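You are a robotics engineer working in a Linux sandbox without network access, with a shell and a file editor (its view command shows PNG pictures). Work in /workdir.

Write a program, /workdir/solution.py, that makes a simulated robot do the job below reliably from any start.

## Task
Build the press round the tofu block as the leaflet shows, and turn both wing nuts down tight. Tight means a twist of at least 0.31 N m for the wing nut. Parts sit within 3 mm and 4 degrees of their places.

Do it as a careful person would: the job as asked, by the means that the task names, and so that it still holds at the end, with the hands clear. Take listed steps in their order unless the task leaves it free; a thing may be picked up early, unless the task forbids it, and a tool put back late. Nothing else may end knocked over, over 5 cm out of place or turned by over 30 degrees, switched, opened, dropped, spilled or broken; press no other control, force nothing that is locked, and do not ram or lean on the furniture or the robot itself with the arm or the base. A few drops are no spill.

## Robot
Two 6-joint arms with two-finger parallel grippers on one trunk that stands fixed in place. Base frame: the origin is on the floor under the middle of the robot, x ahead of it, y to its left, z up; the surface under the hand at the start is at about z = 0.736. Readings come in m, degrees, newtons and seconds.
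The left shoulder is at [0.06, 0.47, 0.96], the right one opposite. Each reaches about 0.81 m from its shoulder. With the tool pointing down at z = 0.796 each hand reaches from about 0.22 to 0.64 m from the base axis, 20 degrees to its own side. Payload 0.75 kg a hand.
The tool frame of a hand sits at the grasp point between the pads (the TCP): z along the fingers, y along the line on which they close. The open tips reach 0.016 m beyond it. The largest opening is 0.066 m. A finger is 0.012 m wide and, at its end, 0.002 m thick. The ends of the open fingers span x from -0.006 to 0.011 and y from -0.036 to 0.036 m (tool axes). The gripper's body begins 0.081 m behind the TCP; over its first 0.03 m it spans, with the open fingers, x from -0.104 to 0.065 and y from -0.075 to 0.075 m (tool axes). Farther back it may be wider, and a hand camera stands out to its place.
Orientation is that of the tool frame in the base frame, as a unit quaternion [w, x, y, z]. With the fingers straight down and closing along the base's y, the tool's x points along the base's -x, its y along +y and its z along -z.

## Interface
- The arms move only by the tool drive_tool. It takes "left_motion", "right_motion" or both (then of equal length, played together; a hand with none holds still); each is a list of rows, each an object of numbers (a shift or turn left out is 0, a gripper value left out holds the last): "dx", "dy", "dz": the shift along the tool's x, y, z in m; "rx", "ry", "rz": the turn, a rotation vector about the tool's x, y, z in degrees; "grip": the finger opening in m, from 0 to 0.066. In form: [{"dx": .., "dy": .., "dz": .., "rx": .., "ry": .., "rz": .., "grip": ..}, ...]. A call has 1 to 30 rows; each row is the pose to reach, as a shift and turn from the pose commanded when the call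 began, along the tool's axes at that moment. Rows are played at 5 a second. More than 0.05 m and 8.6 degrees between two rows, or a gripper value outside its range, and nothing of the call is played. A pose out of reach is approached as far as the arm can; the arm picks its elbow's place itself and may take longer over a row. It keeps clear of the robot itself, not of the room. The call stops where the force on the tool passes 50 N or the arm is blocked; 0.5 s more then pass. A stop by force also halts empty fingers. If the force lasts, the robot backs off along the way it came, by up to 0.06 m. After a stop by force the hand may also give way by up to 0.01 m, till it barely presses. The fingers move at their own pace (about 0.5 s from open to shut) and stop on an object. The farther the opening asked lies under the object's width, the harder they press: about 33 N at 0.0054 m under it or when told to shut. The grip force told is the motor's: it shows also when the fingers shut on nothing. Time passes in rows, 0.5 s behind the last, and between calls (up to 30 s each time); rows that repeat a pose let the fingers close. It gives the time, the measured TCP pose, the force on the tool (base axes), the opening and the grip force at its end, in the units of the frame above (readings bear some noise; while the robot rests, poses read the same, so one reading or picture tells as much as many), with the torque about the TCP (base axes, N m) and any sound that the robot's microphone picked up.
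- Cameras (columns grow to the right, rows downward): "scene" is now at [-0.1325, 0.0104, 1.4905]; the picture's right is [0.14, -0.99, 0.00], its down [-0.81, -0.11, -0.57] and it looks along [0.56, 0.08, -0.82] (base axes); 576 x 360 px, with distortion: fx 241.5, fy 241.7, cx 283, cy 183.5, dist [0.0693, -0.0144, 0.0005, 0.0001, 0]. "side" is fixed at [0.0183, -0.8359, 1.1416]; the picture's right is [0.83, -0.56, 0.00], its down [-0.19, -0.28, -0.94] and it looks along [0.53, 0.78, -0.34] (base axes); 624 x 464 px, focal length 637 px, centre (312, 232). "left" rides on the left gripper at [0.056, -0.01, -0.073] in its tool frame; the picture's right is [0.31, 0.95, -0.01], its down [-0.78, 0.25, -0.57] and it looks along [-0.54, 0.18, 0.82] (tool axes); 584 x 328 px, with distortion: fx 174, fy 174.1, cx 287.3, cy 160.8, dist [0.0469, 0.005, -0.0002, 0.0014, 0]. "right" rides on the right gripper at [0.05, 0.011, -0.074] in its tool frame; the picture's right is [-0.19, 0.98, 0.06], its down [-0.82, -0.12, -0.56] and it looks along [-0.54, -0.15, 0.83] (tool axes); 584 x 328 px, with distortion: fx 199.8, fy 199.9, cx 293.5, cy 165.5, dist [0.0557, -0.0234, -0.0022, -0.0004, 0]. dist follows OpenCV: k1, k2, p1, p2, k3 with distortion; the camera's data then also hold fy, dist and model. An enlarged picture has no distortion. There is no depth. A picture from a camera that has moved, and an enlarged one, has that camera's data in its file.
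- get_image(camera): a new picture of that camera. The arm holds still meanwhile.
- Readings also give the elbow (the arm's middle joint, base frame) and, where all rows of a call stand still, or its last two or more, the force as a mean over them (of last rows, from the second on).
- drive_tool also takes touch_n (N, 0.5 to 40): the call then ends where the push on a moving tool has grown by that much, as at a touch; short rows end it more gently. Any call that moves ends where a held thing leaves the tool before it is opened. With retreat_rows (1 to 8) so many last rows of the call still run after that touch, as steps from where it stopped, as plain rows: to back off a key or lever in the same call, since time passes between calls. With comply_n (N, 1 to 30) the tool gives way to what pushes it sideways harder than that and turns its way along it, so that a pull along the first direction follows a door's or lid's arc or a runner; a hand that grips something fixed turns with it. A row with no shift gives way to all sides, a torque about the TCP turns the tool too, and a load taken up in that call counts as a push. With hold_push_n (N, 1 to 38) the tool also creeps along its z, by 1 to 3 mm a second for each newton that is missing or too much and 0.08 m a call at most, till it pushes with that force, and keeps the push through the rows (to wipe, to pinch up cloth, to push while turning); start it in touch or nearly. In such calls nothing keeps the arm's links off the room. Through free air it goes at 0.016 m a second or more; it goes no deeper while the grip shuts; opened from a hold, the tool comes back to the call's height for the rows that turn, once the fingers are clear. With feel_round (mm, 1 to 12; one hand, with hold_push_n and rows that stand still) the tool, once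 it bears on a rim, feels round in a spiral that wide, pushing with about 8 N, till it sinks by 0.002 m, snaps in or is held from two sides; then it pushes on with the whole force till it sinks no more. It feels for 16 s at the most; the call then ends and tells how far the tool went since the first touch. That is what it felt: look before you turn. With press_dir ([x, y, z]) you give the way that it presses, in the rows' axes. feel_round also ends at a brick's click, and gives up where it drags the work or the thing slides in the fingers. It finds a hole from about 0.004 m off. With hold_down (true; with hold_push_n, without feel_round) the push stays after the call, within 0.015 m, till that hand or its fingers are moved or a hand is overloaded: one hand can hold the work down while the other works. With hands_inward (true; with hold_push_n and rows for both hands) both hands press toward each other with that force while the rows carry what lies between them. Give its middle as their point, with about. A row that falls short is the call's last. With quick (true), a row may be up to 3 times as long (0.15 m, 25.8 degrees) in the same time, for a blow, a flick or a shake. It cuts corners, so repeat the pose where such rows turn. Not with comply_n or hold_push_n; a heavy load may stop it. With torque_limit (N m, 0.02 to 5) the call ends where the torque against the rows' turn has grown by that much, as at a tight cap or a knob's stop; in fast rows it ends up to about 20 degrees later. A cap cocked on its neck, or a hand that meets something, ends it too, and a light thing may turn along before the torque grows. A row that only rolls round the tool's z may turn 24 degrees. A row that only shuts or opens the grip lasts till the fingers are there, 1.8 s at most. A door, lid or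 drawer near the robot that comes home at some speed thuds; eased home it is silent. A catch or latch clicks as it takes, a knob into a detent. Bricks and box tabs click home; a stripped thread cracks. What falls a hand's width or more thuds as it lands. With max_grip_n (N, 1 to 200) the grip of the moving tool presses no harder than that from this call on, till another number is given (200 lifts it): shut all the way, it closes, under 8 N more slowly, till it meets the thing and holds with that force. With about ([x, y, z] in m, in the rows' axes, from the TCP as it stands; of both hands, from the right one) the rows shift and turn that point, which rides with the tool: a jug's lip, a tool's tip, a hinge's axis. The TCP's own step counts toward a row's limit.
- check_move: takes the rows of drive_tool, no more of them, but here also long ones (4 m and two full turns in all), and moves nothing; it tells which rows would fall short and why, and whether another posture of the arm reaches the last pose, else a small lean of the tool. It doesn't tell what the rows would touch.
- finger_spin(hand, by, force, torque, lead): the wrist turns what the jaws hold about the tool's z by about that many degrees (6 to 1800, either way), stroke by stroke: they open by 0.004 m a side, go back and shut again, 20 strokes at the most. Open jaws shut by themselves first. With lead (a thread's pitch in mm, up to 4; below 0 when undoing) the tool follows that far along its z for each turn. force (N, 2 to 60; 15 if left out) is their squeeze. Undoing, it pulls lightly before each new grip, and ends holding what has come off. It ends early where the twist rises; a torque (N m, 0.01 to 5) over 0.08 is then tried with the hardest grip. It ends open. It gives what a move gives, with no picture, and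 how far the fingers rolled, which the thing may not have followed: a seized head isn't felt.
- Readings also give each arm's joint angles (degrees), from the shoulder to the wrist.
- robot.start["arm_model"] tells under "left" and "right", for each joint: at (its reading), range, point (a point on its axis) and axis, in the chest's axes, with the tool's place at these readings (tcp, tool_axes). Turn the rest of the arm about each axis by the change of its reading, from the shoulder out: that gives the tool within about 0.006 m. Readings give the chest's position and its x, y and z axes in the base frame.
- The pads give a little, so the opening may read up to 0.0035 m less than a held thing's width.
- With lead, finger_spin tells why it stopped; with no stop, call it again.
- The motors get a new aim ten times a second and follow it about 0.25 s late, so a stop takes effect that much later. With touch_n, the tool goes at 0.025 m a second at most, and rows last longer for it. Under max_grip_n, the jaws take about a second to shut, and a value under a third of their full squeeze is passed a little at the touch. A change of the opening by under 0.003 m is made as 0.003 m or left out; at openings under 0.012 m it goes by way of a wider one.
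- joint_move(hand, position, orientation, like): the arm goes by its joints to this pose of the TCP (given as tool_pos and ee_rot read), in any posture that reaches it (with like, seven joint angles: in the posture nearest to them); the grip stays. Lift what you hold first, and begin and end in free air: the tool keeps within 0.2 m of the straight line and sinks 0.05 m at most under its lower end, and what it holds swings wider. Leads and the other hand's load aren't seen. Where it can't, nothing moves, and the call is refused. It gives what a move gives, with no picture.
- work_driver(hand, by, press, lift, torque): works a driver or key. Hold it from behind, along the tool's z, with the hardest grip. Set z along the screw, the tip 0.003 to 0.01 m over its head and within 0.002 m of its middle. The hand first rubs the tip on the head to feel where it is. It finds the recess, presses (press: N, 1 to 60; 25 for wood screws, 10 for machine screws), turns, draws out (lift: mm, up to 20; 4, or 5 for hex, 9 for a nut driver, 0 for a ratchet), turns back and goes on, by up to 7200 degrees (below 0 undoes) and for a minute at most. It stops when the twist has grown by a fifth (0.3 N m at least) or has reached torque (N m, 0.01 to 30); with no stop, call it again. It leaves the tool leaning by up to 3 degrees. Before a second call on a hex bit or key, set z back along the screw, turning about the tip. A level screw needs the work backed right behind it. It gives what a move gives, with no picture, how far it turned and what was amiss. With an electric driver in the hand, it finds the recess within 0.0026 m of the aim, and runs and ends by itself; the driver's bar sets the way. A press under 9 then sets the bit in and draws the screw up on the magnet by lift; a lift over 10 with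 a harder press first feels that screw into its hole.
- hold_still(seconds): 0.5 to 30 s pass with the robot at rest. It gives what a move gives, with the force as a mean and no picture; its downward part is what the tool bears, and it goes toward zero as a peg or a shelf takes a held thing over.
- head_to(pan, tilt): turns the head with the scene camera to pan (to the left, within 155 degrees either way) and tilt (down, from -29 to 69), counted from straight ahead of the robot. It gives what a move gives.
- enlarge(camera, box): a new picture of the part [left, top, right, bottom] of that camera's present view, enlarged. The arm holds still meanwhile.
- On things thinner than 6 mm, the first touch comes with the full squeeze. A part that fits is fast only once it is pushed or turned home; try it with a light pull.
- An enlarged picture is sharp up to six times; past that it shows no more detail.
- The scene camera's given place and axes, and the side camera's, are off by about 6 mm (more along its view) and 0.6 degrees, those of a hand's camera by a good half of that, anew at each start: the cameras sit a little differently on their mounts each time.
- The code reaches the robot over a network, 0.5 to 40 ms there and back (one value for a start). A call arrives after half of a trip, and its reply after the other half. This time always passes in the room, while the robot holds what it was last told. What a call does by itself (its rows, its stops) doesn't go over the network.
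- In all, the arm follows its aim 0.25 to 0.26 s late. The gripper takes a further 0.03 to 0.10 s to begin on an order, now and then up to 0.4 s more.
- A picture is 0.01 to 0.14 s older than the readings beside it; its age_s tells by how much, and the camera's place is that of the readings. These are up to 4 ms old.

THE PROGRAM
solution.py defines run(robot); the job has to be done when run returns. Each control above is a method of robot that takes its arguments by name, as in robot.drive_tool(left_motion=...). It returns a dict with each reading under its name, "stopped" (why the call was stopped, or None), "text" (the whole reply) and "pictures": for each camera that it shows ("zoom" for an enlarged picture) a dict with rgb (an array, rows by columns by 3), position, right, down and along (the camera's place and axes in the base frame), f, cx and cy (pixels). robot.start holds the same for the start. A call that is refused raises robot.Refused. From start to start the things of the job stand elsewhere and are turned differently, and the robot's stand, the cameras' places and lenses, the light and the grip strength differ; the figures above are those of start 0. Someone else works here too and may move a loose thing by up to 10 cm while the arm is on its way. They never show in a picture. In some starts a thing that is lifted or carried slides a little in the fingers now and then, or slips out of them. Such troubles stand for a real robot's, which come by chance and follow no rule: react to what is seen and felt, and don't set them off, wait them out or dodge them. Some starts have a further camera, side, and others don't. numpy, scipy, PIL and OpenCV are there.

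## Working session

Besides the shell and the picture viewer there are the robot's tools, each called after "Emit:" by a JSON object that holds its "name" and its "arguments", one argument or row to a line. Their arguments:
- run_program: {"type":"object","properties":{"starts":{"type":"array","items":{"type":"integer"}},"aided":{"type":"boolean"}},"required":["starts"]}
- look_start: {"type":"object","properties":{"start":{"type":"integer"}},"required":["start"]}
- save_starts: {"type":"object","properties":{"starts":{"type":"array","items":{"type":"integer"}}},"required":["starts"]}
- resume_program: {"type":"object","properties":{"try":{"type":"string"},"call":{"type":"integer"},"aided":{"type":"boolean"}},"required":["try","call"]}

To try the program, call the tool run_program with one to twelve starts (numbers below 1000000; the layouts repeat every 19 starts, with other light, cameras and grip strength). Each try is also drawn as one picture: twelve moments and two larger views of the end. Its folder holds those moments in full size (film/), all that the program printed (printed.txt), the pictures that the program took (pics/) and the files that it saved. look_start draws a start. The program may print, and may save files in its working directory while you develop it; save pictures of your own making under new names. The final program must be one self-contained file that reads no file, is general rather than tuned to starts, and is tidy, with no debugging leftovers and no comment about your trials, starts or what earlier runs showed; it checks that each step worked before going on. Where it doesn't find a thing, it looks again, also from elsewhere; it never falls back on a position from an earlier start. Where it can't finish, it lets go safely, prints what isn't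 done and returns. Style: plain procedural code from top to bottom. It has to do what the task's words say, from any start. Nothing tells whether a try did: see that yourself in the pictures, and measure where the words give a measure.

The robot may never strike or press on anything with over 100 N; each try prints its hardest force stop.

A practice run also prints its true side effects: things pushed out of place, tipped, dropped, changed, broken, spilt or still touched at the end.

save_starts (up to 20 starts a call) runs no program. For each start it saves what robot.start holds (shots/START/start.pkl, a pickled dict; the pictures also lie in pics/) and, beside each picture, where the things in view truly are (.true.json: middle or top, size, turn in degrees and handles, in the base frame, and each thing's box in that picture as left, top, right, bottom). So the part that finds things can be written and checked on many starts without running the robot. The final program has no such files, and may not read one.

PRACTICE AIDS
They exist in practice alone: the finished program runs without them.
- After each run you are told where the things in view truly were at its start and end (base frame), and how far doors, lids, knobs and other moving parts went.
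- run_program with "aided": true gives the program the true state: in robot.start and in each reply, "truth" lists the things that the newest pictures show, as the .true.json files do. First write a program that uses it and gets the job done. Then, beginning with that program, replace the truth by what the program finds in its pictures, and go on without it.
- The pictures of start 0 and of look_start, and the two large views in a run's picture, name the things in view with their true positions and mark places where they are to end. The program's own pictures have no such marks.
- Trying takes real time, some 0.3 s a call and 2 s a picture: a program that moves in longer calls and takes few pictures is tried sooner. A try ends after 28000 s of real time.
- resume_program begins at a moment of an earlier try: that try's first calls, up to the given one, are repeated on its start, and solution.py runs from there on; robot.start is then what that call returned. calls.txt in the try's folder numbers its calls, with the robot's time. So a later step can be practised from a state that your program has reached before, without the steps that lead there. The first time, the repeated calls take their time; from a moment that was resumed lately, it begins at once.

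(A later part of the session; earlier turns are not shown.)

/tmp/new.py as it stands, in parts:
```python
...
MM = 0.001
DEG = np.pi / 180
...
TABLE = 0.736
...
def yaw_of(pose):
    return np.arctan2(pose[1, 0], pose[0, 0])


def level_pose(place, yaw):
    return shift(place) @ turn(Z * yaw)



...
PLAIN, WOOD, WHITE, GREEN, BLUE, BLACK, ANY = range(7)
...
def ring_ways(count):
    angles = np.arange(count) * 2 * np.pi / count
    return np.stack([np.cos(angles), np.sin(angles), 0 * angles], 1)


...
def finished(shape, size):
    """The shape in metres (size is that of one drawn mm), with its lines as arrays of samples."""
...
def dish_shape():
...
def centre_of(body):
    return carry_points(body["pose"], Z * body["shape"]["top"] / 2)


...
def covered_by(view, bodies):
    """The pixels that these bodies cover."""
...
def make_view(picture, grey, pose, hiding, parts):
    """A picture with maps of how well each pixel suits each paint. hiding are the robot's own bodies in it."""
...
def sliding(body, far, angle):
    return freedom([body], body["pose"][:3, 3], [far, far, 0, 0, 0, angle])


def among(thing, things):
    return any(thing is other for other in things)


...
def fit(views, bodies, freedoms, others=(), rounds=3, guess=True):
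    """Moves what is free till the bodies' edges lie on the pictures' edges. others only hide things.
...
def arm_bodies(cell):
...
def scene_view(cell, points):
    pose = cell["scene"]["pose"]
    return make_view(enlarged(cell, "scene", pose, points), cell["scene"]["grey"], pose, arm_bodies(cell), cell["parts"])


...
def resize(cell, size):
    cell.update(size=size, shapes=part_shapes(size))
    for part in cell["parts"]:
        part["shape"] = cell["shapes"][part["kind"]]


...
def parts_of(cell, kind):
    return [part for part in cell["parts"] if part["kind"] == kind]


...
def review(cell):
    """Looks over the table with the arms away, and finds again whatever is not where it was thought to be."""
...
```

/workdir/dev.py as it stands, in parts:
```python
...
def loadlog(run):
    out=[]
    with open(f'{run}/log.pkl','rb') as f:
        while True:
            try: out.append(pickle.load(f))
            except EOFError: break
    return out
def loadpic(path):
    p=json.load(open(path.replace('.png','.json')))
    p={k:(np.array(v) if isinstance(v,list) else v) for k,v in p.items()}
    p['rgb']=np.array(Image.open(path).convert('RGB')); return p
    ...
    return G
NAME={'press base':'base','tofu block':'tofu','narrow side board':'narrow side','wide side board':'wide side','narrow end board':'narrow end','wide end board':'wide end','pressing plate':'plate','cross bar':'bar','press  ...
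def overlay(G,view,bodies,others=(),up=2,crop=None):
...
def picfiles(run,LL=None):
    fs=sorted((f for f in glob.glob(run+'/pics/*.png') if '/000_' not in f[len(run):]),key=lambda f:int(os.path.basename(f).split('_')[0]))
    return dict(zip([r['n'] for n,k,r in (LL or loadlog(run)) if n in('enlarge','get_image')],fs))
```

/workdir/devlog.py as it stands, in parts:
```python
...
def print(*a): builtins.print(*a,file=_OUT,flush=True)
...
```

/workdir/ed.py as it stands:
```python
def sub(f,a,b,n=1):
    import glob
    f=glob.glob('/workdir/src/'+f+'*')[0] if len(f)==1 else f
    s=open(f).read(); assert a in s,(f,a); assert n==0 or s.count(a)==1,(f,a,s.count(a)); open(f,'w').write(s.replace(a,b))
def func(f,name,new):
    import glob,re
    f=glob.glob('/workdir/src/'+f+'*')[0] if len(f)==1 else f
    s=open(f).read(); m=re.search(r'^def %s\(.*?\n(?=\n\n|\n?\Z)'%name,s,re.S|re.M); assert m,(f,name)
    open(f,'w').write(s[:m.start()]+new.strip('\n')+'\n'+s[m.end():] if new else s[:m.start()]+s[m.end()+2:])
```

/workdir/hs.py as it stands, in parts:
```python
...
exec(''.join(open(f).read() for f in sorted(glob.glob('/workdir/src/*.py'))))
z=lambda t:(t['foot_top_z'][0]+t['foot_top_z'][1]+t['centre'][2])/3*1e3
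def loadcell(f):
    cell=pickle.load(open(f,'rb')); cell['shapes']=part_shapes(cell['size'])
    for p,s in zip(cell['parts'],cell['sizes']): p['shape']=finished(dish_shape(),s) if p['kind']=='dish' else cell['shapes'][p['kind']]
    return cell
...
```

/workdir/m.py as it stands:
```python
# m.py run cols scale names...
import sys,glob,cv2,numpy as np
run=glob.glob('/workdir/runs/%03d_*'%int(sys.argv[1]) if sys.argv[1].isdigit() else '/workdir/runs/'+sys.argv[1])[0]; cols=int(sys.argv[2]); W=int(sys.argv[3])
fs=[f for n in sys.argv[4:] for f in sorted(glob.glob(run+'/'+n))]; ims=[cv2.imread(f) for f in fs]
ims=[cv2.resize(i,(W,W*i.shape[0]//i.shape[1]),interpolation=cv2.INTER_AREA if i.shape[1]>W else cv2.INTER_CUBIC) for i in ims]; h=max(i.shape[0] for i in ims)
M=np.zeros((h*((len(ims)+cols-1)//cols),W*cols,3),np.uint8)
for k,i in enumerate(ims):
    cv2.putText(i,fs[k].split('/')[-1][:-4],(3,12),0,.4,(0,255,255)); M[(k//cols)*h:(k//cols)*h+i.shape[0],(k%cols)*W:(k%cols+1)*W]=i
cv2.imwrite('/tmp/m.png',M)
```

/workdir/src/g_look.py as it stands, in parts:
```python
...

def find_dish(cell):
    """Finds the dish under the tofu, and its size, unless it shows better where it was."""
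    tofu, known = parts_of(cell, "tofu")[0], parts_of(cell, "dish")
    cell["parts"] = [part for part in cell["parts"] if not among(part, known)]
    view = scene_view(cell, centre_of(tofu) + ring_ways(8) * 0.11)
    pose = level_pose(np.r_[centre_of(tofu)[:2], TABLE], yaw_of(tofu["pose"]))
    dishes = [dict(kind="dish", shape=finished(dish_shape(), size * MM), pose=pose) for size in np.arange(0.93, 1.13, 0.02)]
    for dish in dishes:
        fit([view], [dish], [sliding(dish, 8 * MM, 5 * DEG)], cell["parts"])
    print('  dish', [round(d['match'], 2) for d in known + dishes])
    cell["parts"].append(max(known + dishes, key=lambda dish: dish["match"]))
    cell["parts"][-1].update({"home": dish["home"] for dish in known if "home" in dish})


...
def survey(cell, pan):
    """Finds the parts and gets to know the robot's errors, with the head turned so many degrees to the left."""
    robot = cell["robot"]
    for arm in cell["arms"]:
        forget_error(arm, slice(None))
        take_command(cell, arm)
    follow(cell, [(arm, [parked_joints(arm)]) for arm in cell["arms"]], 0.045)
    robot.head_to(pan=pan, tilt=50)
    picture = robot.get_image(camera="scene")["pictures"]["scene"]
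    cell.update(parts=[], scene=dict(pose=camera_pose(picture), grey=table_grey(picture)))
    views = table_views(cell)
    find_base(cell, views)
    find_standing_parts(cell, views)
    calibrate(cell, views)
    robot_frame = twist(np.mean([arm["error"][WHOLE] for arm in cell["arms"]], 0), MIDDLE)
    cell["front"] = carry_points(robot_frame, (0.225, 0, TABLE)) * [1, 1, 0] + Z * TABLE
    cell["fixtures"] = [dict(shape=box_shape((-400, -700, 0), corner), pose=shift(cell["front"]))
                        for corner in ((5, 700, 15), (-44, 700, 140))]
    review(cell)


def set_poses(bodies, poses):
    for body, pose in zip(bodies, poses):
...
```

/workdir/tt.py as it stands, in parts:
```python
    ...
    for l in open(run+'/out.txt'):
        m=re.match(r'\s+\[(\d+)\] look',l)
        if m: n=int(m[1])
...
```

```bash
cd /workdir && export PYTHONPATH=$PYTHONPATH:/workdir && cat > /tmp/t.py <<'E'
from hs import *
np.set_printoptions(suppress=True,precision=1)
for run in sorted(glob.glob('runs/043_*')+glob.glob('runs/039_*')):
    cell=loadcell(sorted(glob.glob(run+'/cell0*.pkl'))[0])
    T=[t for n,k,r in loadlog(run) for t in r.get('truth') or [] if 'dish' in t['name']]
    d=parts_of(cell,'dish')[0]
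    print(run[-3:],'%.2f'%(d['shape']['size']*1e3),'%.2f'%d['match'],'cell %.3f'%(cell['size']*1e3),*([T[0]['name'],T[0]['size'],T[0]['centre'],T[0]['yaw'],T[-1]['centre'],T[-1]['yaw']] if T else []), [l for l in open(run+'/out.txt') if l.startswith('  dish')][0].strip(), *[l.split()[4] for l in open(run+'/out.txt') if 'look dish' in l][-1:])
E
python /tmp/t.py; ls runs/043_start197/look117* runs/043_start197/look091*;  python m.py 043_start197 2 800 look091_0.jpg look091_1.jpg look1189_0.jpg look1189_1.jpg
```

```text
154 1.01 0.97 cell 0.960 dish [0.67, 0.87, 0.92, 0.89, 0.97, 0.64, 0.58, 0.57, 0.54, 0.46] 0.99/233
160 0.95 0.91 cell 0.998 dish [0.63, 0.91, 0.87, 0.88, 0.85, 0.62, 0.63, 0.61, 0.57, 0.53] 0.92/246
173 0.99 0.92 cell 0.960 dish [0.79, 0.87, 0.85, 0.92, 0.88, 0.73, 0.68, 0.57, 0.5, 0.54]
174 1.03 0.95 cell 1.030 dish [0.93, 0.92, 0.88, 0.91, 0.89, 0.95, 0.81, 0.79, 0.67, 0.49] 0.44/201
175 1.01 0.97 cell 1.053 dish [0.72, 0.73, 0.92, 0.83, 0.97, 0.94, 0.75, 0.55, 0.59, 0.59] 0.95/178
176 1.01 0.99 cell 1.010 tofu dish [0.147, 0.086, 0.009] [0.526, -0.089, 0.742] -115.0 [0.526, -0.089, 0.742] -115.0 dish [0.69, 0.85, 0.91, 0.95, 0.99, 0.86, 0.68, 0.68, 0.64, 0.62] 0.94/135
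177 0.99 0.83 cell 0.997 dish [0.71, 0.7, 0.75, 0.83, 0.78, 0.67, 0.59, 0.56, 0.57, 0.52] 0.48/250
178 1.09 0.92 cell 1.034 dish [0.82, 0.66, 0.88, 0.78, 0.86, 0.85, 0.91, 0.85, 0.92, 0.79] 0.92/218
179 0.97 0.89 cell 1.002 dish [0.53, 0.82, 0.89, 0.83, 0.86, 0.71, 0.66, 0.63, 0.6, 0.59] 0.93/254
190 1.03 0.94 cell 1.031 dish [0.65, 0.62, 0.57, 0.64, 0.93, 0.94, 0.92, 0.75, 0.53, 0.5] 0.99/176
191 1.09 0.95 cell 1.082 dish [0.74, 0.82, 0.77, 0.83, 0.82, 0.82, 0.85, 0.74, 0.95, 0.71] 0.92/209
192 0.99 0.89 cell 0.961 dish [0.58, 0.81, 0.86, 0.89, 0.83, 0.61, 0.61, 0.57, 0.51, 0.52] 0.94/232
193 1.01 0.98 cell 1.027 dish [0.89, 0.94, 0.91, 0.93, 0.98, 0.9, 0.83, 0.74, 0.65, 0.61] 0.92/196
194 1.03 0.92 cell 1.056 dish [0.79, 0.71, 0.8, 0.8, 0.86, 0.92, 0.74, 0.67, 0.68, 0.7] 0.97/197
195 1.01 0.93 cell 1.013 tofu dish [0.147, 0.086, 0.009] [0.621, -0.051, 0.742] -100.0 [0.533, -0.105, 0.742] -116.0 dish [0.63, 0.78, 0.93, 0.84, 0.93, 0.86, 0.68, 0.66, 0.6, 0.62] 0.90/236
196 0.99 0.91 cell 0.996 dish [0.79, 0.78, 0.85, 0.91, 0.79, 0.69, 0.66, 0.64, 0.65, 0.61] 0.58/184
197 0.97 0.91 cell 1.037 dish [0.72, 0.78, 0.91, 0.65, 0.91, 0.86, 0.81, 0.88, 0.89, 0.81] 0.73/240
198 0.99 0.96 cell 1.000 dish [0.64, 0.89, 0.88, 0.96, 0.78, 0.67, 0.66, 0.61, 0.52, 0.55] 0.94/217
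209 1.05 0.92 cell 1.032 dish [0.67, 0.64, 0.56, 0.54, 0.87, 0.8, 0.92, 0.78, 0.66, 0.41] 0.90/173
210 1.01 0.99 cell 1.079 dish [0.98, 0.98, 0.99, 0.99, 0.99, 0.99, 0.97, 0.88, 0.92, 0.89] 0.77/188
211 1.01 0.92 cell 0.962 dish [0.67, 0.87, 0.78, 0.9, 0.92, 0.75, 0.65, 0.64, 0.56, 0.56] 0.98/234
212 1.03 0.93 cell 1.027 dish [0.91, 0.84, 0.88, 0.85, 0.88, 0.93, 0.8, 0.74, 0.7, 0.65] 0.92/225
213 1.01 0.99 cell 1.054 dish [0.73, 0.78, 0.87, 0.84, 0.99, 0.94, 0.74, 0.61, 0.65, 0.69] 0.92/174
214 1.01 1.00 cell 1.010 tofu dish [0.147, 0.086, 0.009] [0.621, -0.051, 0.742] -100.0 [0.542, -0.1, 0.742] -116.0 dish [0.73, 0.84, 0.82, 0.98, 1.0, 0.78, 0.72, 0.64, 0.62, 0.6] 0.57/176
runs/043_start197/look091_0.jpg
runs/043_start197/look091_1.jpg
runs/043_start197/look1178_0.jpg
runs/043_start197/look1178_1.jpg
```

View /tmp/m.png

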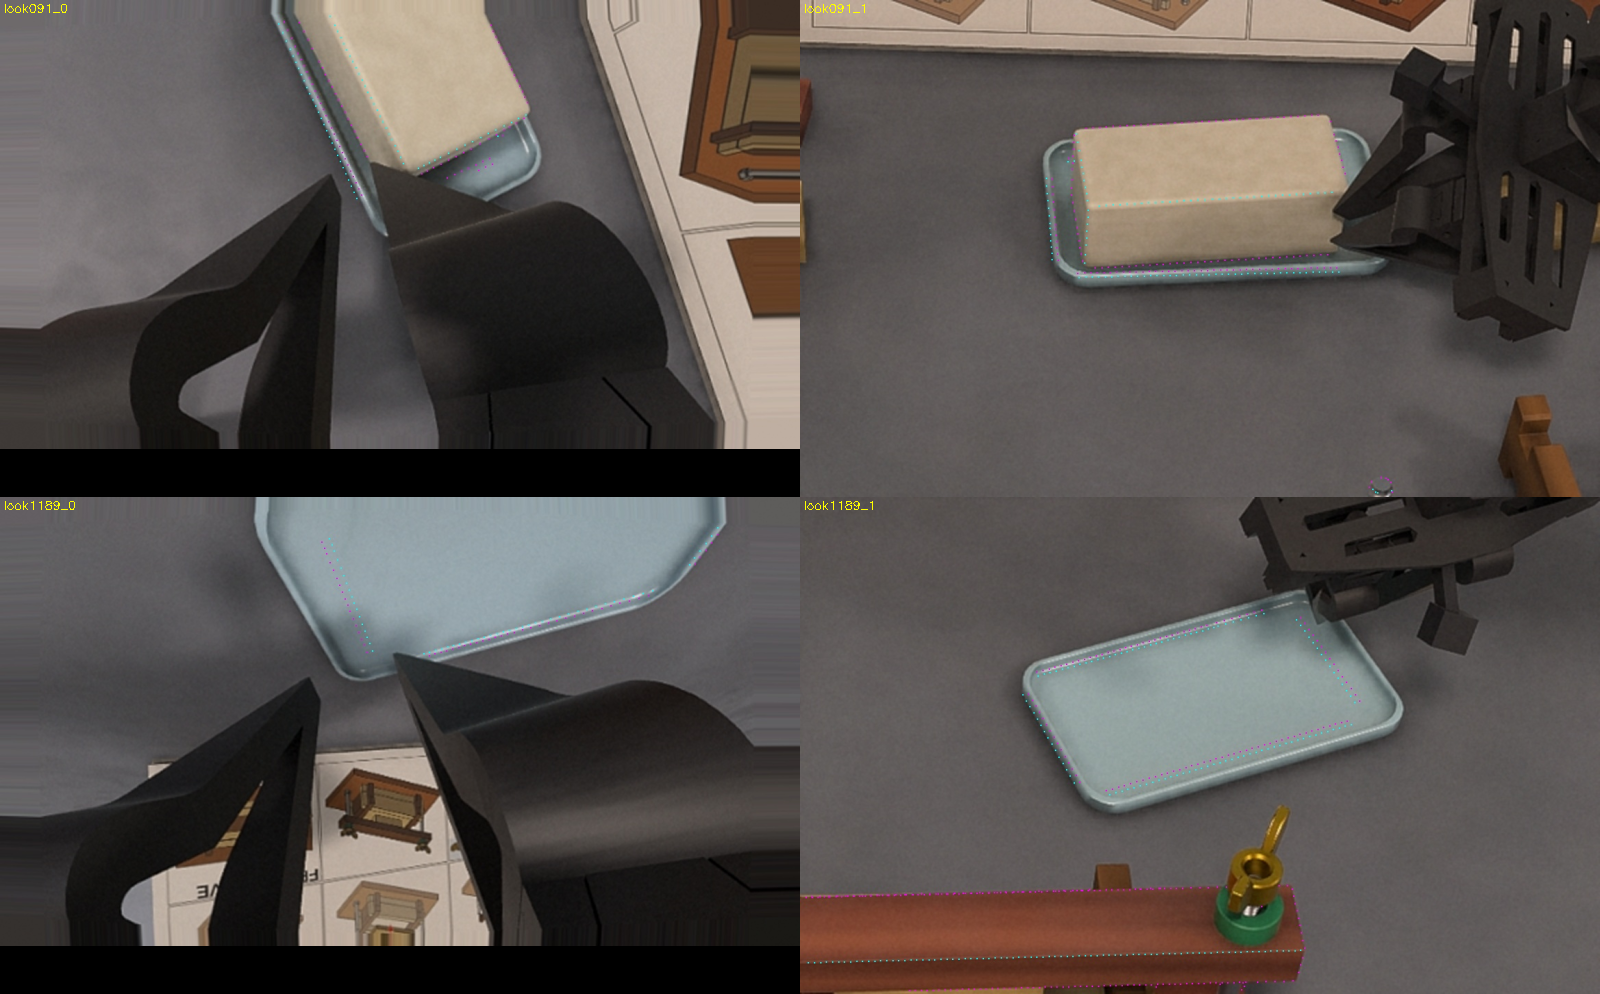

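```bash
cd /workdir && cat src/c_vision.py | sed -n 1,305p
```

```text
# ---------------------------------------------------------------- pictures

def camera_pose(picture):
    axes = np.stack([picture["right"], picture["down"], picture["along"]], 1)
    pose = shift(picture["position"])
    pose[:3, :3] = Rotation.from_matrix(axes).as_matrix()
    return pose


def project(view, points):
    local = carry_points(inverse(view["pose"]), points)
    depth = local[..., 2]
    return local[..., :2] / np.maximum(depth, 1e-4)[..., None] * view["f"] + view["centre"], depth


def table_pixels(view):
    """Which pixels look towards the middle of the table."""
    flat = (np.indices(view["valid"].shape[::-1]).T - view["centre"]) / view["f"]
    rays, eye = flat @ view["pose"][:3, :2].T + view["pose"][:3, 2], view["pose"][:3, 3]
    spots = eye + rays * (TABLE - eye[2]) / np.minimum(rays[..., 2:], -1e-3)
    return view["valid"] & (abs(spots[..., 0] - 0.48) < 0.22) & (abs(spots[..., 1]) < 0.5)


def covered_by(view, bodies):
    """The pixels that these bodies cover."""
    mask = np.zeros(view["valid"].shape, np.uint8)
    for body in bodies:
        for solid in body["shape"]["solids"]:
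            pixels, depth = project(view, carry_points(body["pose"], solid["corners"]))
            if (depth > 0.005).sum() > 2:
                cv2.fillConvexPoly(mask, cv2.convexHull(pixels[depth > 0.005].round().astype(np.int32)), 1)
    return cv2.dilate(mask, np.ones((3, 3), np.uint8)) > 0


def undistorted(picture, pose):
    """The colours of a picture without its lens distortion, and the view that they belong to."""
    rgb = picture["rgb"].astype(np.float32)
    f, cx, cy = picture["f"], picture["cx"], picture["cy"]
    valid = np.ones(rgb.shape[:2], np.uint8)
    if np.any(picture.get("dist", 0)):
        lens, ideal = (np.array([[f, 0, cx], [0, fy, cy], [0, 0, 1.0]]) for fy in (picture["fy"], f))
        maps = cv2.initUndistortRectifyMap(lens, np.array(picture["dist"], float), None, ideal, valid.shape[::-1],
                                           cv2.CV_32FC1)
        rgb = cv2.remap(rgb, *maps, cv2.INTER_CUBIC, borderMode=cv2.BORDER_REPLICATE).clip(0)
        valid = cv2.remap(valid, *maps, cv2.INTER_NEAREST)
    valid = cv2.erode(valid, np.ones((7, 7), np.uint8), borderValue=0)
    return rgb, dict(pose=pose, f=f, centre=np.array([cx, cy]) - 0.5, valid=valid > 0)


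def table_grey(picture):
    """The colour that the bare table has in this camera."""
    rgb, view = undistorted(picture, camera_pose(picture))
    colours = cv2.blur(rgb, (3, 3))[table_pixels(view)] + 1
    colours = colours[colours.sum(1) > 0.6 * np.percentile(colours.sum(1), 70)]
    tints = np.log(colours[:, 0] / colours[:, 2])
    return np.median(colours[tints < np.percentile(tints, 20) + 0.12], 0)


def colour_cast(rgb, view, known):
    """The tint that is left on the bare table, since a camera balances each picture anew."""
    bare = cv2.blur(rgb, (3, 3))[table_pixels(view) & ~covered_by(view, known)][::7] + 0.01
    tints = bare / bare.mean(1, keepdims=True)
    tints = tints[abs(tints - 1).max(1) < 0.12]
    return np.median(tints, 0) if len(tints) > 1000 else 1


def make_view(picture, grey, pose, hiding, parts):
    """A picture with maps of how well each pixel suits each paint. hiding are the robot's own bodies in it."""
    rgb, view = undistorted(picture, pose)
    rgb = rgb / grey
    rgb /= colour_cast(rgb, view, hiding + parts)
    red, green, blue = cv2.split(rgb)
    light = 0.3 * red + 0.55 * green + 0.15 * blue
    tones = cv2.merge([light, 0.7 * (red - blue), 1.2 * (green - (red + blue) / 2)])
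    red, green, blue = cv2.split(cv2.GaussianBlur(rgb, (0, 0), 0.8))
    warmth = (red - blue) / (red + 0.05)
    wood = ramp(warmth, 0.2, 0.33)
    white = np.maximum(ramp(warmth, 0.04, 0.1) * ramp(red, 0.7, 1.1), ramp(light, 1.25, 1.5)) * ramp(warmth, 0.42, 0.3)
    leaf = ramp((green - red) / (green + 0.08), 0.1, 0.25) * ramp((green - blue) / (green + 0.08), -0.03, 0.04)
    plain = 1 - np.maximum(np.maximum(wood, leaf), 0.6 * white)
    cool, black = ramp(warmth, 0.02, -0.06), ramp(red, 0.95, 0.6) * (1 - wood)
    paints = np.stack([plain, wood, white, leaf, cool, black, np.full_like(red, 0.8)], -1)
    return dict(view, tones=tones, paints=paints, hiding=hiding)


def in_picture(view, pixels, depth):
    height, width = view["valid"].shape
    columns = np.clip(pixels[..., 0], 0, width - 1).astype(int)
    rows = np.clip(pixels[..., 1], 0, height - 1).astype(int)
    return view["valid"][rows, columns] & (depth > 0.02)


def read_at(image, pixels):
    spots = pixels.reshape(len(pixels), -1, 2).astype(np.float32)
    values = cv2.remap(image, spots, None, cv2.INTER_LINEAR, borderMode=cv2.BORDER_REPLICATE)
    return values.reshape(pixels.shape[:-1] + image.shape[2:])


# ---------------------------------------------------------------- fitting shapes to edges

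def first_hits(eye, points, bodies):
    """Where the rays from eye through points first meet a body (1 is at the point), and the paint there."""
    reach = np.full(len(points), np.inf)
    paint = np.full(len(points), PLAIN)
    ways = unit(points - eye)
    for body in bodies:
        axes = body["pose"][:3, :3]
        start = (eye - body["pose"][:3, 3]) @ axes
        for solid in body["shape"]["solids"]:
            to_middle = axes @ (solid["middle"] - start)
            grown = body.get("margin", 0) - solid["skin"]
            span = solid["span"] + 2 * body.get("margin", 0)
            near = np.flatnonzero(to_middle @ to_middle - (ways @ to_middle) ** 2 < span ** 2)
            if not len(near):
                continue
            outside = solid["planes"][:, :3] @ start + solid["planes"][:, 3] - grown
            rate = (points[near] - eye) @ (axes @ solid["planes"][:, :3].T)
            crossing = -outside / np.where(abs(rate) < 1e-12, 1e-12, rate)
            enter = np.where(rate < 0, crossing, 0).max(1)
            leave = np.where(rate >= 0, crossing, np.inf).min(1)
            hit = (enter < leave) & (enter < reach[near]) & (enter > 0)
            reach[near[hit]] = enter[hit]
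            paint[near[hit]] = solid["paint"]
    return reach, paint


def visible_samples(view, bodies, others, spacing):
    """Points on those edges of the bodies that the view shows, about so many pixels apart.

    Wood of which only a sliver shows behind something white is left out, as the bright edge outshines its own.
    """
    eye = view["pose"][:3, 3]
    found = []
    for number, body in enumerate(bodies):
        shape = body["shape"]
        sight = unit(shape["core"] - carry_points(inverse(body["pose"]), eye))
        facing1, facing2 = -(sight * shape["face1"]).sum(1), -(sight * shape["face2"]).sum(1)
        bisector = shape["face1"] + shape["face2"]
        flank = ~bisector.any(1)
        across = np.cross(shape["along"], sight)
        slant = np.linalg.norm(across, axis=1)
        across = unit(across) * np.where((across * bisector).sum(1) < 0, -1, 1)[:, None]
        crease = np.minimum(facing1, facing2) > 0.02
        local = shape["core"] + shape["radius"][:, None] * np.where(crease[:, None], unit(bisector), across)
        points = carry_points(body["pose"], local)
        pixels, depth = project(view, points)
        density = view["f"] / np.maximum(depth, 0.02) * MM
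        stride = np.clip(np.round(spacing / (density * slant + 1e-6)), 1, 14).astype(int)
        keep = (flank | (np.maximum(facing1, facing2) > 0.02)) & (slant > 0.25) & (shape["step"] % stride == 0)
        keep = np.flatnonzero(keep & in_picture(view, pixels, depth))
        way, out = (project(view, carry_points(body["pose"], local[keep] + 1e-5 * v[keep]))[0] - pixels[keep]
                    for v in (shape["along"], across))
        normal = unit(way)[:, ::-1] * [1, -1]
        normal *= np.where((normal * out).sum(1) < 0, -1, 1)[:, None]
        found.append(dict(body=np.full(len(keep), number), local=local[keep], point=points[keep], pixel=pixels[keep],
                          normal=normal, density=density[keep], crease=crease[keep], paint=shape["paint"][keep],
                          trust=shape["trust"][keep], line=shape["line"][keep] + 1000 * number,
                          out=across[keep] @ body["pose"][:3, :3].T))
    samples = {name: np.concatenate([one[name] for one in found]) for name in found[0]}
    points = samples["point"] + np.multiply.outer((0, 2.5, -3.5), samples["out"] * MM / samples["density"][:, None])
    reach, paint = (values.reshape(3, -1) for values in first_hits(eye, points.reshape(-1, 3), bodies + others))
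    samples["behind"] = np.where(samples["crease"], samples["paint"], paint[1])
    clear = (1 - reach[0]) * np.linalg.norm(samples["point"] - eye, axis=1) < 0.5 * MM
    outshone = (samples["paint"] == WOOD) & (paint[2] == WHITE)
    return {name: values[clear & ~outshone] for name, values in samples.items()}


def edge_candidates(view, samples, reach):
    """For each sample the offsets of the likeliest edges along its normal, and how good they look."""
    step = 0.5 if reach.max() < 12 else 1.0
    half = int((reach.max() + 4) / step)
    offsets = np.arange(-half, half + 1) * step
    normal = samples["normal"][:, None]
    spots = samples["pixel"][:, None] + offsets[:, None] * normal
    tones = sum(read_at(view["tones"], spots + k * normal[..., ::-1] * [1, -1]) for k in (-1.5, 0, 1.5)) / 3
    slope = gaussian_filter1d(tones, 0.8 / step, axis=1, order=1) / step
    strength = np.linalg.norm(slope, axis=2)
    contrast = 3 * strength / (tones[..., 0] + 0.3)
    paints = read_at(view["paints"], spots)
    rows = np.arange(len(spots))
    inside = np.roll(paints[rows, :, samples["paint"]], int(2 / step), 1)
    outside = np.roll(paints[rows, :, samples["behind"]], -int(3 / step), 1)
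    quality = contrast ** 2 / (contrast ** 2 + 0.1 ** 2) * (0.15 + 0.85 * inside) * (0.3 + 0.7 * outside)
    before, after = np.roll(strength, 1, 1), np.roll(strength, -1, 1)
    quality *= (strength > before) & (strength >= after) & (abs(offsets) <= reach[:, None])
    places = offsets + step * 0.5 * (before - after) / np.minimum(before + after - 2 * strength, -1e-9)
    best = np.argsort(-quality, 1)[:, :4]
    quality = np.take_along_axis(quality, best, 1)
    return np.where(quality > 0, np.take_along_axis(places, best, 1), 0), quality


def freedom(members, about, spread, axes=np.eye(3)):
    """Bodies and views that may move together. spread: the likely shifts and turns along axes, or a covariance."""
    spread = np.array(spread, float)
    if spread.ndim == 2:
        basis = np.linalg.cholesky(spread + 1e-12 * np.eye(6))
    else:
        basis = (np.kron(np.eye(2), axes) * spread)[:, spread > 0]
    return dict(members=members, about=np.array(about), basis=basis, amount=np.zeros(basis.shape[1]))


def sliding(body, far, angle):
    return freedom([body], body["pose"][:3, 3], [far, far, 0, 0, 0, angle])


def among(thing, things):
    return any(thing is other for other in things)


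def sample_rates(view, bodies, samples, freedoms):
    """How far each sample moves along its normal, in pixels, with each way in which things may move."""
    local = carry_points(inverse(view["pose"]), samples["point"])
    normal = samples["normal"]
    pull = np.c_[normal, -(normal * local[:, :2]).sum(1) / local[:, 2]] * (view["f"] / local[:, 2:])
    pull = pull @ view["pose"][:3, :3].T
    blocks = []
    for free in freedoms:
        moves = np.array([among(body, free["members"]) for body in bodies], float) - among(view, free["members"])
        rates = np.c_[pull, np.cross(samples["point"] - free["about"], pull)] @ free["basis"]
        blocks.append(rates * moves[samples["body"], None])
    return np.concatenate(blocks, 1)


def match_edges(rates, places, quality, weight, amount, starts, blurs):
    """Improves several guesses at once while the pull of the edges is narrowed; gives the best and its doubt."""
    rates, places, quality = (v.astype(np.float32) for v in (rates, places, quality))
    size = len(amount)
    steps = starts
    for blur in blurs:
        misses = places - (steps.astype(np.float32) @ rates.T)[..., None]
        likely = quality * np.exp(-0.5 * np.minimum((misses / blur) ** 2, 40))
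        total = likely.sum(2)
        pull = weight * np.minimum(total, 1) * total / (total + 0.1) / (1 + 0.3 * blur ** 2)
        miss = (likely * misses).sum(2) / (total + 1e-9)
        stiffness = (rates.T * pull[:, None]) @ rates + np.eye(size)
        steps = steps + np.linalg.solve(stiffness, ((pull * miss) @ rates - steps - amount)[..., None])[..., 0]
    scores = likely.max(2) @ np.sqrt(weight) - 0.5 * ((steps + amount) ** 2).sum(1)
    return steps[np.argmax(scores)], np.linalg.inv(stiffness[np.argmax(scores)])


def fit(views, bodies, freedoms, others=(), rounds=3, guess=True):
    """Moves what is free till the bodies' edges lie on the pictures' edges. others only hide things.

    Each body gets "seen" (its samples in sight) and "match" (the share of them that found their edge); each freedom
    gets "doubt", the covariance that is left.
    """
    random = np.random.default_rng(0)
    size = sum(len(free["amount"]) for free in freedoms)
    doubt = np.eye(size)
    for body in bodies:
        body.update(seen=0, match=0.0)
    for view in views:
        view["match"] = 0.0
    for free in freedoms:
        free["doubt"] = free["basis"] @ free["basis"].T
    for lap in range(rounds):
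        columns = []
        for number, view in enumerate(views):
            samples = visible_samples(view, bodies, list(others) + view.get("hiding", []), 9 if lap == 0 else 6)
            if len(samples["body"]) < 3:
                continue
            rates = sample_rates(view, bodies, samples, freedoms)
            spread = np.sqrt(((rates @ doubt) * rates).sum(1))
            places, quality = edge_candidates(view, samples, np.minimum(3 * spread + (5 if lap == 1 else 3), 70))
            _, line, counts = np.unique(samples["line"], return_inverse=True, return_counts=True)
            bias = 0.15 ** 2 + (np.where(samples["crease"], 0.2, 0.1) * samples["density"]) ** 2
            weight = samples["trust"] * np.where(samples["crease"], 0.4, 1) / (0.3 ** 2 + counts[line] * bias)
            columns.append((rates, places, quality, weight, spread, samples["body"], np.full(len(weight), number),
                            samples["trust"] * np.where(samples["behind"] == samples["paint"], 0.3, 1)))
        if not columns:
            return
        rates, places, quality, weight, spread, owner, source, worth = (np.concatenate(c) for c in zip(*columns))
        amount = np.concatenate([free["amount"] for free in freedoms])
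        starts = np.zeros((1, size))
        blurs = [2.0, 1.4, 1.0, 0.8, 0.8] if lap < rounds - 1 else [1.0, 0.8, 0.8, 0.8]
        wide = np.percentile(spread, 85)
        if guess and lap == 0 and wide > 1.5:
            blur = float(np.clip(0.3 * wide, 2, 7))
            some = random.permutation(len(weight))[:300]
            guesses = random.normal(size=(3000 if wide > 5 else 400, size))
            guesses *= random.uniform(0.2, 1.3, (len(guesses), 1))
            misses = ((places[some] - (guesses @ rates[some].T)[..., None]) / blur).astype(np.float32)
            scores = (quality[some].astype(np.float32) / (1 + misses ** 2)).max(2) @ np.sqrt(weight[some])
            starts = np.r_[starts, guesses[np.argsort(-scores)[:24 if wide > 5 else 8]]]
            blurs = np.geomspace(blur * 1.2, 1.2, 9)
        step, doubt = match_edges(rates, places, quality, weight, amount, starts, blurs)
        first = 0
        for free in freedoms:
            own = slice(first, first + len(free["amount"]))
            first = own.stop
            motion = twist(free["basis"] @ step[own], free["about"])
            free["amount"] = free["amount"] + step[own]
            free["doubt"] = free["basis"] @ doubt[own, own] @ free["basis"].T
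            free["about"] = carry_points(motion, free["about"])
            for member in free["members"]:
                member["pose"] = motion @ member["pose"]
    hits = ramp((quality * np.exp(-0.5 * ((places - (rates @ step)[:, None]) / 1.3) ** 2)).max(1), 0.05, 0.4)
    for number, body in enumerate(bodies):
        own = owner == number
        body.update(seen=int(own.sum()), match=float(hits[own] @ worth[own] / (worth[own].sum() + 1e-9)))
    for number, view in enumerate(views):
        own = source == number
        view["match"] = float(hits[own] @ worth[own] / (worth[own].sum() + 1e-9))
```

```bash
cd /workdir && sed -n 1,75p src/d_search.py
```

```text
# ---------------------------------------------------------------- searching for parts

NEAR, FAR, ASIDE = 0.24, 0.85, 0.6


def values_at(view, image, points):
    pixels = (project(view, points)[0] + 0.5).clip(0, np.array(image.shape[::-1]) - 1).astype(int)
    return image[pixels[..., 1], pixels[..., 0]]


def changed_pixels(view, earlier):
    """How surely each pixel has changed since an earlier view of the same camera."""
    scale = view["f"] / earlier["f"]
    zoom = np.c_[scale * np.eye(2), view["centre"] - scale * earlier["centre"]]
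    before = cv2.warpAffine(earlier["tones"], zoom, view["valid"].shape[::-1])
    shared = before[..., 0] > 0.1
    if shared.sum() < 1000:
        return 0
    rest = view["tones"] - before * np.median(view["tones"][shared, 0] / before[shared, 0])
    rest = cv2.GaussianBlur(rest - np.median(rest[shared], 0), (0, 0), 1.5)
    return shared * ramp(np.linalg.norm(rest, axis=2) / (before[..., 0] + 0.3), 0.05, 0.12)


def colour_maps(view, shape, known):
    """Where the view shows the shape's paint though no known body explains it, and where it does so or may hide it."""
    paint = shape["paint"][0]
    explained = covered_by(view, [body for body in known if body["shape"]["paint"][0] == paint])
    if paint == WOOD:
        paleness = ramp(view["tones"][..., 2] / view["tones"][..., 1].clip(0.05), -0.15, 0.02)
        alike = covered_by(view, [body for body in known if body["shape"]["pale"] == shape["pale"]])
        explained = explained * np.maximum(alike, abs(shape["pale"] - paleness))
    clear = view["valid"] & ~covered_by(view, view["hiding"])
    fresh = view["paints"][..., paint] * clear * (1 - explained * (1 - view.get("changed", 0)))
    return fresh, np.maximum(fresh, 0.55 * (covered_by(view, known) | ~clear))


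def outline_of(shape):
    """Points just inside and just outside the shape's edges, and the faces that meet there."""
    bisector = shape["face1"] + shape["face2"]
    usable = np.flatnonzero(bisector.any(1) & (shape["paint"] == shape["paint"][0]) & (shape["trust"] == 1))
    some = np.random.default_rng(0).permutation(usable)[:140]
    step = np.clip(shape["span"] / 8, 2 * MM, 4 * MM)
    edge = shape["core"][some] + shape["radius"][some, None] * bisector[some]
    return dict(inner=edge - 0.5 * step * bisector[some], outer=edge + 0.8 * step * bisector[some], step=step,
                face1=shape["face1"][some], face2=shape["face2"][some])


def outline_scores(view, fresh, possible, outline, poses):
    """How well the outline suits the colours in the view, for each of these poses."""
    axes = poses[:, :3, :3]
    inside, outside = (outline[name] @ axes.swapaxes(1, 2) + poses[:, None, :3, 3] for name in ("inner", "outer"))
    sight = (inside - view["pose"][:3, 3]) @ axes
    rim = (sight * outline["face1"]).sum(2) * (sight * outline["face2"]).sum(2) < 0
    suits = values_at(view, possible, inside) * (1 - 0.7 * values_at(view, fresh, outside))
    return (suits * rim).sum(1) / (rim.sum(1) + 1)


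def lying_poses(shape, states):
    """Poses from rows of: x and y of the shape's middle, its height over the table, its turn, pitch and roll."""
    poses = np.tile(np.eye(4), (len(states), 1, 1))
    poses[:, :3, :3] = Rotation.from_euler("ZYX", states[:, 3:]).as_matrix()
    poses = poses @ shift(-Z * shape["top"] / 2)
    poses[:, :3, 3] += np.c_[states[:, :2], TABLE + states[:, 2].clip(0) - lowest(shape, poses)]
    return poses


def level_guesses(view, shape, height, roll, known):
    """Scores and poses in which the shape, so high over the table and rolled so, would suit the view."""
    outline, (fresh, possible) = outline_of(shape), colour_maps(view, shape, known)
    step = outline["step"]
    places = np.mgrid[NEAR:FAR:step, -ASIDE:ASIDE:step, 0:1].reshape(3, -1).T
    yaws = np.arange(0, 2 * np.pi if roll else np.pi, step / shape["span"])
    rests = lying_poses(shape, np.array([(0, 0, height, yaw, 0, roll) for yaw in yaws]))
    middle = carry_points(rests[0], outline["inner"].mean(0))
    places = places[values_at(view, cv2.dilate(fresh, np.ones((15, 15), np.uint8)), places + middle * Z) > 0.4]
```

```bash
cd /workdir && export PYTHONPATH=$PYTHONPATH:/workdir && cat > /tmp/t.py <<'E'
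from hs import *
np.set_printoptions(suppress=True,precision=2,linewidth=200)
ims=[]
for run in sorted(glob.glob('runs/043_*')+glob.glob('runs/039_*'),key=lambda r:int(r[-3:])%19):
    f=sorted(glob.glob(run+'/cell0*.pkl'))[0]; cell=loadcell(f); n=int(f[-7:-4]); P=picfiles(run)
    pic=loadpic(P[n-1]); parts=[p for p in cell['parts'] if p['kind']!='dish']; tofu=parts_of(cell,'tofu')[0]
    view=make_view(pic,cell['scene']['grey'],cell['scene']['pose'],arm_bodies(cell),parts)
    pose = level_pose(np.r_[centre_of(tofu)[:2], TABLE], yaw_of(tofu["pose"])); S=np.arange(0.93, 1.16, 0.02)
    dishes = [dict(kind="dish", shape=finished(dish_shape(), size * MM), pose=pose) for size in S]
    blue=(view['paints'][...,BLUE]-0.65)*~covered_by(view,parts)
    for d in dishes:
        fit([view],[d],[sliding(d,8*MM,5*DEG)],parts); d['r']=blue[covered_by(view,[d])].sum()
    r=np.array([d['r'] for d in dishes]); m=np.array([d['match'] for d in dishes]); r/=r.max()
    print(int(run[-3:])%19,'%.2f %.2f %.2f'%(S[m.argmax()],S[r.argmax()],S[(m*r).argmax()]),r[1:])
    ims.append(cv2.resize(view['paints'][...,BLUE]*255,(240,150)))
cv2.imwrite('/tmp/m.png',np.vstack([np.hstack(ims[i:i+6]) for i in range(0,24,6)]))
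E
python /tmp/t.py
```

```text
0 1.05 1.03 1.03 [0.52 0.61 0.72 0.71 1.   0.78 0.74 0.72 0.65 0.48 0.37]
0 1.03 1.01 1.01 [0.7  0.78 0.84 1.   0.98 0.99 0.85 0.77 0.65 0.52 0.4 ]
1 1.01 1.05 1.03 [0.95 0.94 0.98 0.98 1.   1.   0.99 1.   0.97 0.9  0.81]
1 1.09 1.09 1.09 [0.84 0.85 0.87 0.9  0.9  0.93 0.97 1.   0.99 0.93 0.84]
2 1.01 1.01 1.01 [ 0.9   0.91  0.95  1.    0.92  0.59  0.82  0.28  0.58  0.03 -0.19]
2 1.01 1.01 1.01 [ 0.86  0.95  0.94  1.    0.74  0.6   0.34  0.21  0.21 -0.18 -0.4 ]
2 0.99 0.99 0.99 [ 0.84  0.89  1.    0.87  0.86  0.54  0.34  0.11 -0.06 -0.25 -0.41]
2 0.99 0.99 0.99 [ 0.88  0.96  1.    0.92  0.94  0.75  0.65  0.54  0.06 -0.17 -0.41]
3 1.01 0.99 1.01 [0.89 0.94 1.   0.96 0.94 0.8  0.66 0.54 0.58 0.43 0.24]
3 1.03 0.97 1.03 [0.96 1.   0.98 0.97 0.98 0.82 0.72 0.62 0.63 0.46 0.15]
3 1.03 0.99 1.03 [0.89 0.96 1.   0.98 0.98 0.86 0.84 0.71 0.58 0.49 0.33]
4 1.01 1.03 1.01 [0.87 0.91 0.96 0.98 1.   0.97 0.92 0.78 0.72 0.62 0.53]
4 1.03 1.03 1.03 [0.84 0.9  0.93 0.98 1.   0.94 0.86 0.87 0.74 0.69 0.63]
4 1.01 1.03 1.01 [0.83 0.93 0.97 0.98 1.   0.97 0.83 0.77 0.72 0.65 0.55]
5 1.01 1.03 1.01 [0.92 0.99 0.96 0.99 1.   0.88 0.78 0.67 0.67 0.42 0.29]
5 1.01 1.01 1.01 [0.92 0.95 0.99 1.   0.93 0.83 0.65 0.55 0.44 0.32 0.19]
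5 1.01 1.01 1.01 [0.87 0.93 0.96 1.   0.97 0.82 0.72 0.62 0.52 0.36 0.31]
6 0.99 0.99 0.99 [0.95 0.99 1.   0.91 0.86 0.84 0.72 0.65 0.52 0.39 0.14]
6 0.99 1.01 0.99 [0.84 0.94 0.96 1.   0.9  0.88 0.77 0.73 0.59 0.44 0.29]
7 0.97 1.09 1.09 [0.75 0.77 0.84 0.91 0.99 0.99 0.97 1.   0.8  0.65 0.5 ]
7 1.09 1.07 1.09 [0.65 0.7  0.72 0.82 0.9  0.96 1.   0.96 0.83 0.79 0.71]
8 0.99 0.97 0.99 [ 0.83  1.    0.93  0.82  0.65  0.35  0.32  0.18 -0.1  -0.26 -0.44]
8 0.97 0.99 0.99 [ 0.89  0.93  1.    0.88  0.58  0.52  0.29  0.07 -0.17 -0.36 -0.55]
8 0.95 0.95 0.95 [ 1.    0.97  0.9   0.78  0.49  0.31  0.19 -0.02 -0.28 -0.4  -0.62][ WARN:0@7.975] global loadsave.cpp:1063 imwrite_ Unsupported depth image for selected encoder is fallbacked to CV_8U.
```

```bash
cd /workdir && export PYTHONPATH=$PYTHONPATH:/workdir && cat > /tmp/e.py <<'E'
from ed import *
func('g','find_dish','''
def find_dish(cell, near):
    """Finds the dish near that pose, and its size, by its edges and its blue area, unless it shows better where it was."""
    known = parts_of(cell, "dish")
    cell["parts"] = [part for part in cell["parts"] if not among(part, known)]
    pose = level_pose(np.r_[near[:2, 3], TABLE], yaw_of(near))
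    view = scene_view(cell, pose[:3, 3] + Z * 0.02 + ring_ways(8) * 0.11)
    dishes = [dict(kind="dish", shape=finished(dish_shape(), size), pose=pose) for size in np.arange(0.91, 1.14, 0.02) * MM]
    for dish in dishes:
        fit([view], [dish], [sliding(dish, 8 * MM, 5 * DEG)], cell["parts"])
    print('  dish', [round(d['match'], 2) for d in known + dishes])
    blue = (view["paints"][..., BLUE] - 0.65) * ~covered_by(view, cell["parts"])
    best = max(known + dishes, key=lambda dish: dish["match"] * max(blue[covered_by(view, [dish])].sum(), 1))
    best.update({"home": dish["home"] for dish in known if "home" in dish})
    cell["parts"].append(best)
''')
sub('g','''        find_dish(cell)
''','''        find_dish(cell, parts_of(cell, "tofu")[0]["pose"])
''')
sub('n','''    review(cell)
    dish = parts_of(cell, "dish")[0]
''','''    review(cell)
    find_dish(cell, parts_of(cell, "dish")[0]["pose"])
    dish = parts_of(cell, "dish")[0]
''')
E
python /tmp/e.py; cat > /tmp/t.py <<'E'
from dev import *
import sys,re
for run in ['runs/043_start197','runs/039_start154','runs/043_start196']:
    lines=open(run+'/out.txt').read().split('\n'); k=[i for i,l in enumerate(lines) if 'wide end does not go' in l][0]
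    a=[i for i in range(k) if lines[i].startswith('PLAN')][-1]
    print(run,lines[a-1][:150]); print(lines[a]); ns=[int(m[1]) for l in lines[a:k] for m in [re.match(r'\s+\[(\d+)\]',l)] if m]
    print(' '.join(l.split()[0][0]+l.replace('[',' ').split()[-4-l.startswith('      centre')] if l.split()[0] in('sink','rub','centre') else '|'+l.split()[0] for l in lines[a+1:k]))
    for n,kw,r in loadlog(run):
        if ns[3]<=r['n']<=ns[-1]+1 and r.get('truth') and r['n']%3==0:
            T=r['truth']; b=[t for t in T if t['name']=='press base']
            if b: print('  ',r['n'],*['%s%s z%s'%(t['name'][0],((np.array(t['centre'])-b[0]['centre'])[:2]*1e3).round(),((np.array(t['foot_top_z'])-b[0]['foot_top_z'][0])*1e3).round()) for t in T if t['name'] in('wide end board','narrow side board') and abs(t['centre'][1]-b[0]['centre'][1])<.1])
E
python /tmp/t.py | cut -c1-420 | head -40
```

```text
runs/043_start197   INSPECT t 0.92 [ 0.3  0.1 -0.4] ns 1.00 [ 0.  -0.7  0.2] ns 0.98 [ 0.3 -0.   0.5]
PLAN wide end 1.1 right at [-49.   0.  27.] tilt 0 lean 0 w12 o38 
|[240] c0.7 c0.5 c0.5 c0.6 s2.8 s0.7 c0.7 c0.6 c0.8 |pick |[253] |aim |[256] c0. |[259] c1.7 c1.7 c2.1 c2.1 c2.4 c2.4 c2.4 c2.4 s23.9 s20.9 s18.3 s17.3 s13.9 s13.4 s10.7 s9.2 s6. s3.6 c3.6 s2.3 s2.3 r2.3 c-2.1 c-0.6 s2.3 s2.3 r2.3 c0.8 c1. s4.5 s2.2 s2.2 s2.2 r2.2 c1.1 c1. |[297] c-1. |[300] c0.2 c2.1 s23.6 s21.1 s-0.5 s-0.4 s14.5 s13.3 s11.8 s10.3 s7.5 s5.1 c5.1 s4.3 s2.5 s2.4 r2.4 c0.3 s4.4 s2.6 s2.6 r2.6 c-0.2 s3.
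   261 n[-36.  -2.] z[23. 44.] n[36.  1.] z[23. 44.] w[  4. -69.] z[46. 88.]
   264 n[-36.  -2.] z[23. 44.] n[36.  1.] z[23. 44.] w[  3. -70.] z[47. 89.]
   267 n[-36.  -2.] z[23. 44.] n[36.  1.] z[23. 44.] w[  3. -70.] z[47. 89.]
   270 n[-36.  -2.] z[23. 44.] n[36.  1.] z[23. 44.] w[  3. -70.] z[42. 84.]
   273 n[-36.  -1.] z[23. 44.] n[36.  2.] z[23. 44.] w[  4. -69.] z[35. 77.]
   276 n[-36.  -2.] z[23. 44.] n[36.  1.] z[23. 44.] w[  4. -70.] z[30. 73.]
   279 n[-36.  -2.] z[23. 44.] n[36.  1.] z[23. 44.] w[  3. -69.] z[23. 67.]
   282 n[-36.  -2.] z[23. 44.] n[36.  0.] z[23. 44.] w[  2. -71.] z[24. 68.]
   285 n[-36.  -1.] z[23. 44.] n[36.  1.] z[23. 44.] w[  3. -70.] z[23. 67.]
   288 n[-36.  -1.] z[23. 44.] n[36.  1.] z[23. 44.] w[  3. -69.] z[27. 71.]
   291 n[-36.  -1.] z[23. 44.] n[36.  1.] z[23. 44.] w[  3. -69.] z[23. 67.]
   294 n[-35.   0.] z[23. 45.] n[37.  2.] z[23. 44.] w[  4. -68.] z[27. 70.]
   297 n[-35.   0.] z[23. 44.] n[37.  2.] z[23. 44.] w[  3. -68.] z[27. 71.]
   300 n[-36.  -2.] z[23. 44.] n[37.  0.] z[23. 44.] w[  4. -73.] z[51. 94.]
runs/039_start154   INSPECT t 0.98 [-0.2  0.3  0.1] ns 0.99 [-0.6  0.3 -0.3] ns 0.95 [0.2 0.6 0.5]
PLAN wide end 1.1 right at [45.  0. 25.] tilt 0 lean 0 w12 o38 
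|[209] c-1. s3. s0.8 c0.8 |pick |[217] |aim |[220] c-0.5 |[225] c1.7 c1.7 c0.7 c1.8 c2. c1.6 c1.6 c1.7 s20.4 s19.1 s17.6 s16.2 s13.5 s10.7 s8.6 s5.4 c5.4 s2.6 s2.6 s2.5 r2.5 c0.7 s3.4 s2.6 s2.6 r2.6 c-1.3 c-1.4 s2.5 s2.5 s2.5 r2.5 c-0.3 |[259] c0.4 c-0.5 |[263] c-0.9 c0.5 c0.5 c0.4 c0.4 c0.2 c0.2 c0.2 s0.1 s15.5 s15.2 s11.7 s-0. s10. s6.2 s3.9 c3.9 s2.8 s2.8 r2.8 c-0.7 c-0.1 s2.7 s2.7 s2.6 r2.6 c-0.2 c0.1 c0.1 s2.5 s
   225 n[-34.   0.] z[21. 40.] n[34.  1.] z[21. 40.] w[  2. -68.] z[47. 86.]
   228 n[-34.   0.] z[21. 40.] n[34.  1.] z[21. 40.] w[  2. -63.] z[42. 82.]
   231 n[-34.   0.] z[21. 40.] n[34.  1.] z[21. 40.] w[  2. -65.] z[42. 82.]
   234 n[-34.   0.] z[21. 40.] n[34.  1.] z[21. 40.] w[  1. -65.] z[39. 79.]
   237 n[-34.   0.] z[21. 40.] n[34.  1.] z[21. 40.] w[  2. -64.] z[35. 75.]
   240 n[-33.  -1.] z[21. 40.] n[34.  1.] z[21. 40.] w[  1. -65.] z[27. 67.]
   243 n[-33.   0.] z[21. 40.] n[34.  1.] z[21. 40.] w[  1. -64.] z[21. 62.]
   246 n[-33.   0.] z[21. 40.] n[34.  1.] z[21. 40.] w[  2. -64.] z[25. 65.]
   249 n[-33.  -1.] z[21. 40.] n[34.  0.] z[21. 40.] w[  2. -64.] z[21. 61.]
   252 n[-33.   0.] z[21. 40.] n[34.  1.] z[21. 40.] w[  2. -64.] z[23. 63.]
   255 n[-33.   0.] z[21. 40.] n[34.  1.] z[21. 40.] w[  3. -64.] z[21. 61.]
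   258 n[-33.   0.] z[21. 40.] n[34.  1.] z[21. 40.] w[  3. -64.] z[24. 63.]
   261 n[-33.   0.] z[21. 40.] n[34.  1.] z[21. 40.] w[  3. -69.] z[47. 86.]
   264 n[-33.   0.] z[21. 40.] n[34.  1.] z[21. 40.] w[  2. -66.] z[40. 79.]
runs/043_start196   INSPECT t 0.91 [-0.5 -0.4 -0.1] ns 0.99 [-0.1  0.   0.2] ns 0.99 [0.3 0.1 0.4]
PLAN wide end 1.1 right at [-47.   0.  26.] tilt 0 lean 0 w12 o38 
|[198] c-0. s-0.3 s0.2 c0.2 |pick |[206] |aim |[209] c-0.1 |[212] c-1.1 c-0.9 c-0.9 c-0.9 c-0.9 c-0.9 c-0.9 c-0.9 s18.6 s17.9 s15.1 s-0.3 s-0.2 s-0.2 r-0.2 c-0.3 c0. s-0.2 s-0.2 r-0.2 c-0.2 s12.6 s12.6 s11.4 s-0.2 r-0.3 c-0.2 |[242] c-0.1 |[245] c-0.7 c0.2 c-0.4 c-0.4 c-0.5 s21.1 s20.4 s17.4 s13.4 s11.2 s10.4 s0.1 s0.2 r3.4 c3.4 s2.8 s2.5 r2.5 c1. c1.1 s4.6 s4. s0.1 s2.4 r2.4 c0.9 c0.2 s0. s-0.2 s-0. s0.1 r0.1 c-0.7
   213 n[35.  0.] z[22. 42.] n[-34.   1.] z[22. 42.] w[  3. -67.] z[42. 82.]
   216 n[35.  0.] z[22. 42.] n[-34.   1.] z[22. 42.] w[  3. -66.] z[42. 82.]
   219 n[35.  0.] z[22. 42.] n[-34.   1.] z[22. 42.] w[  3. -66.] z[42. 82.]
```

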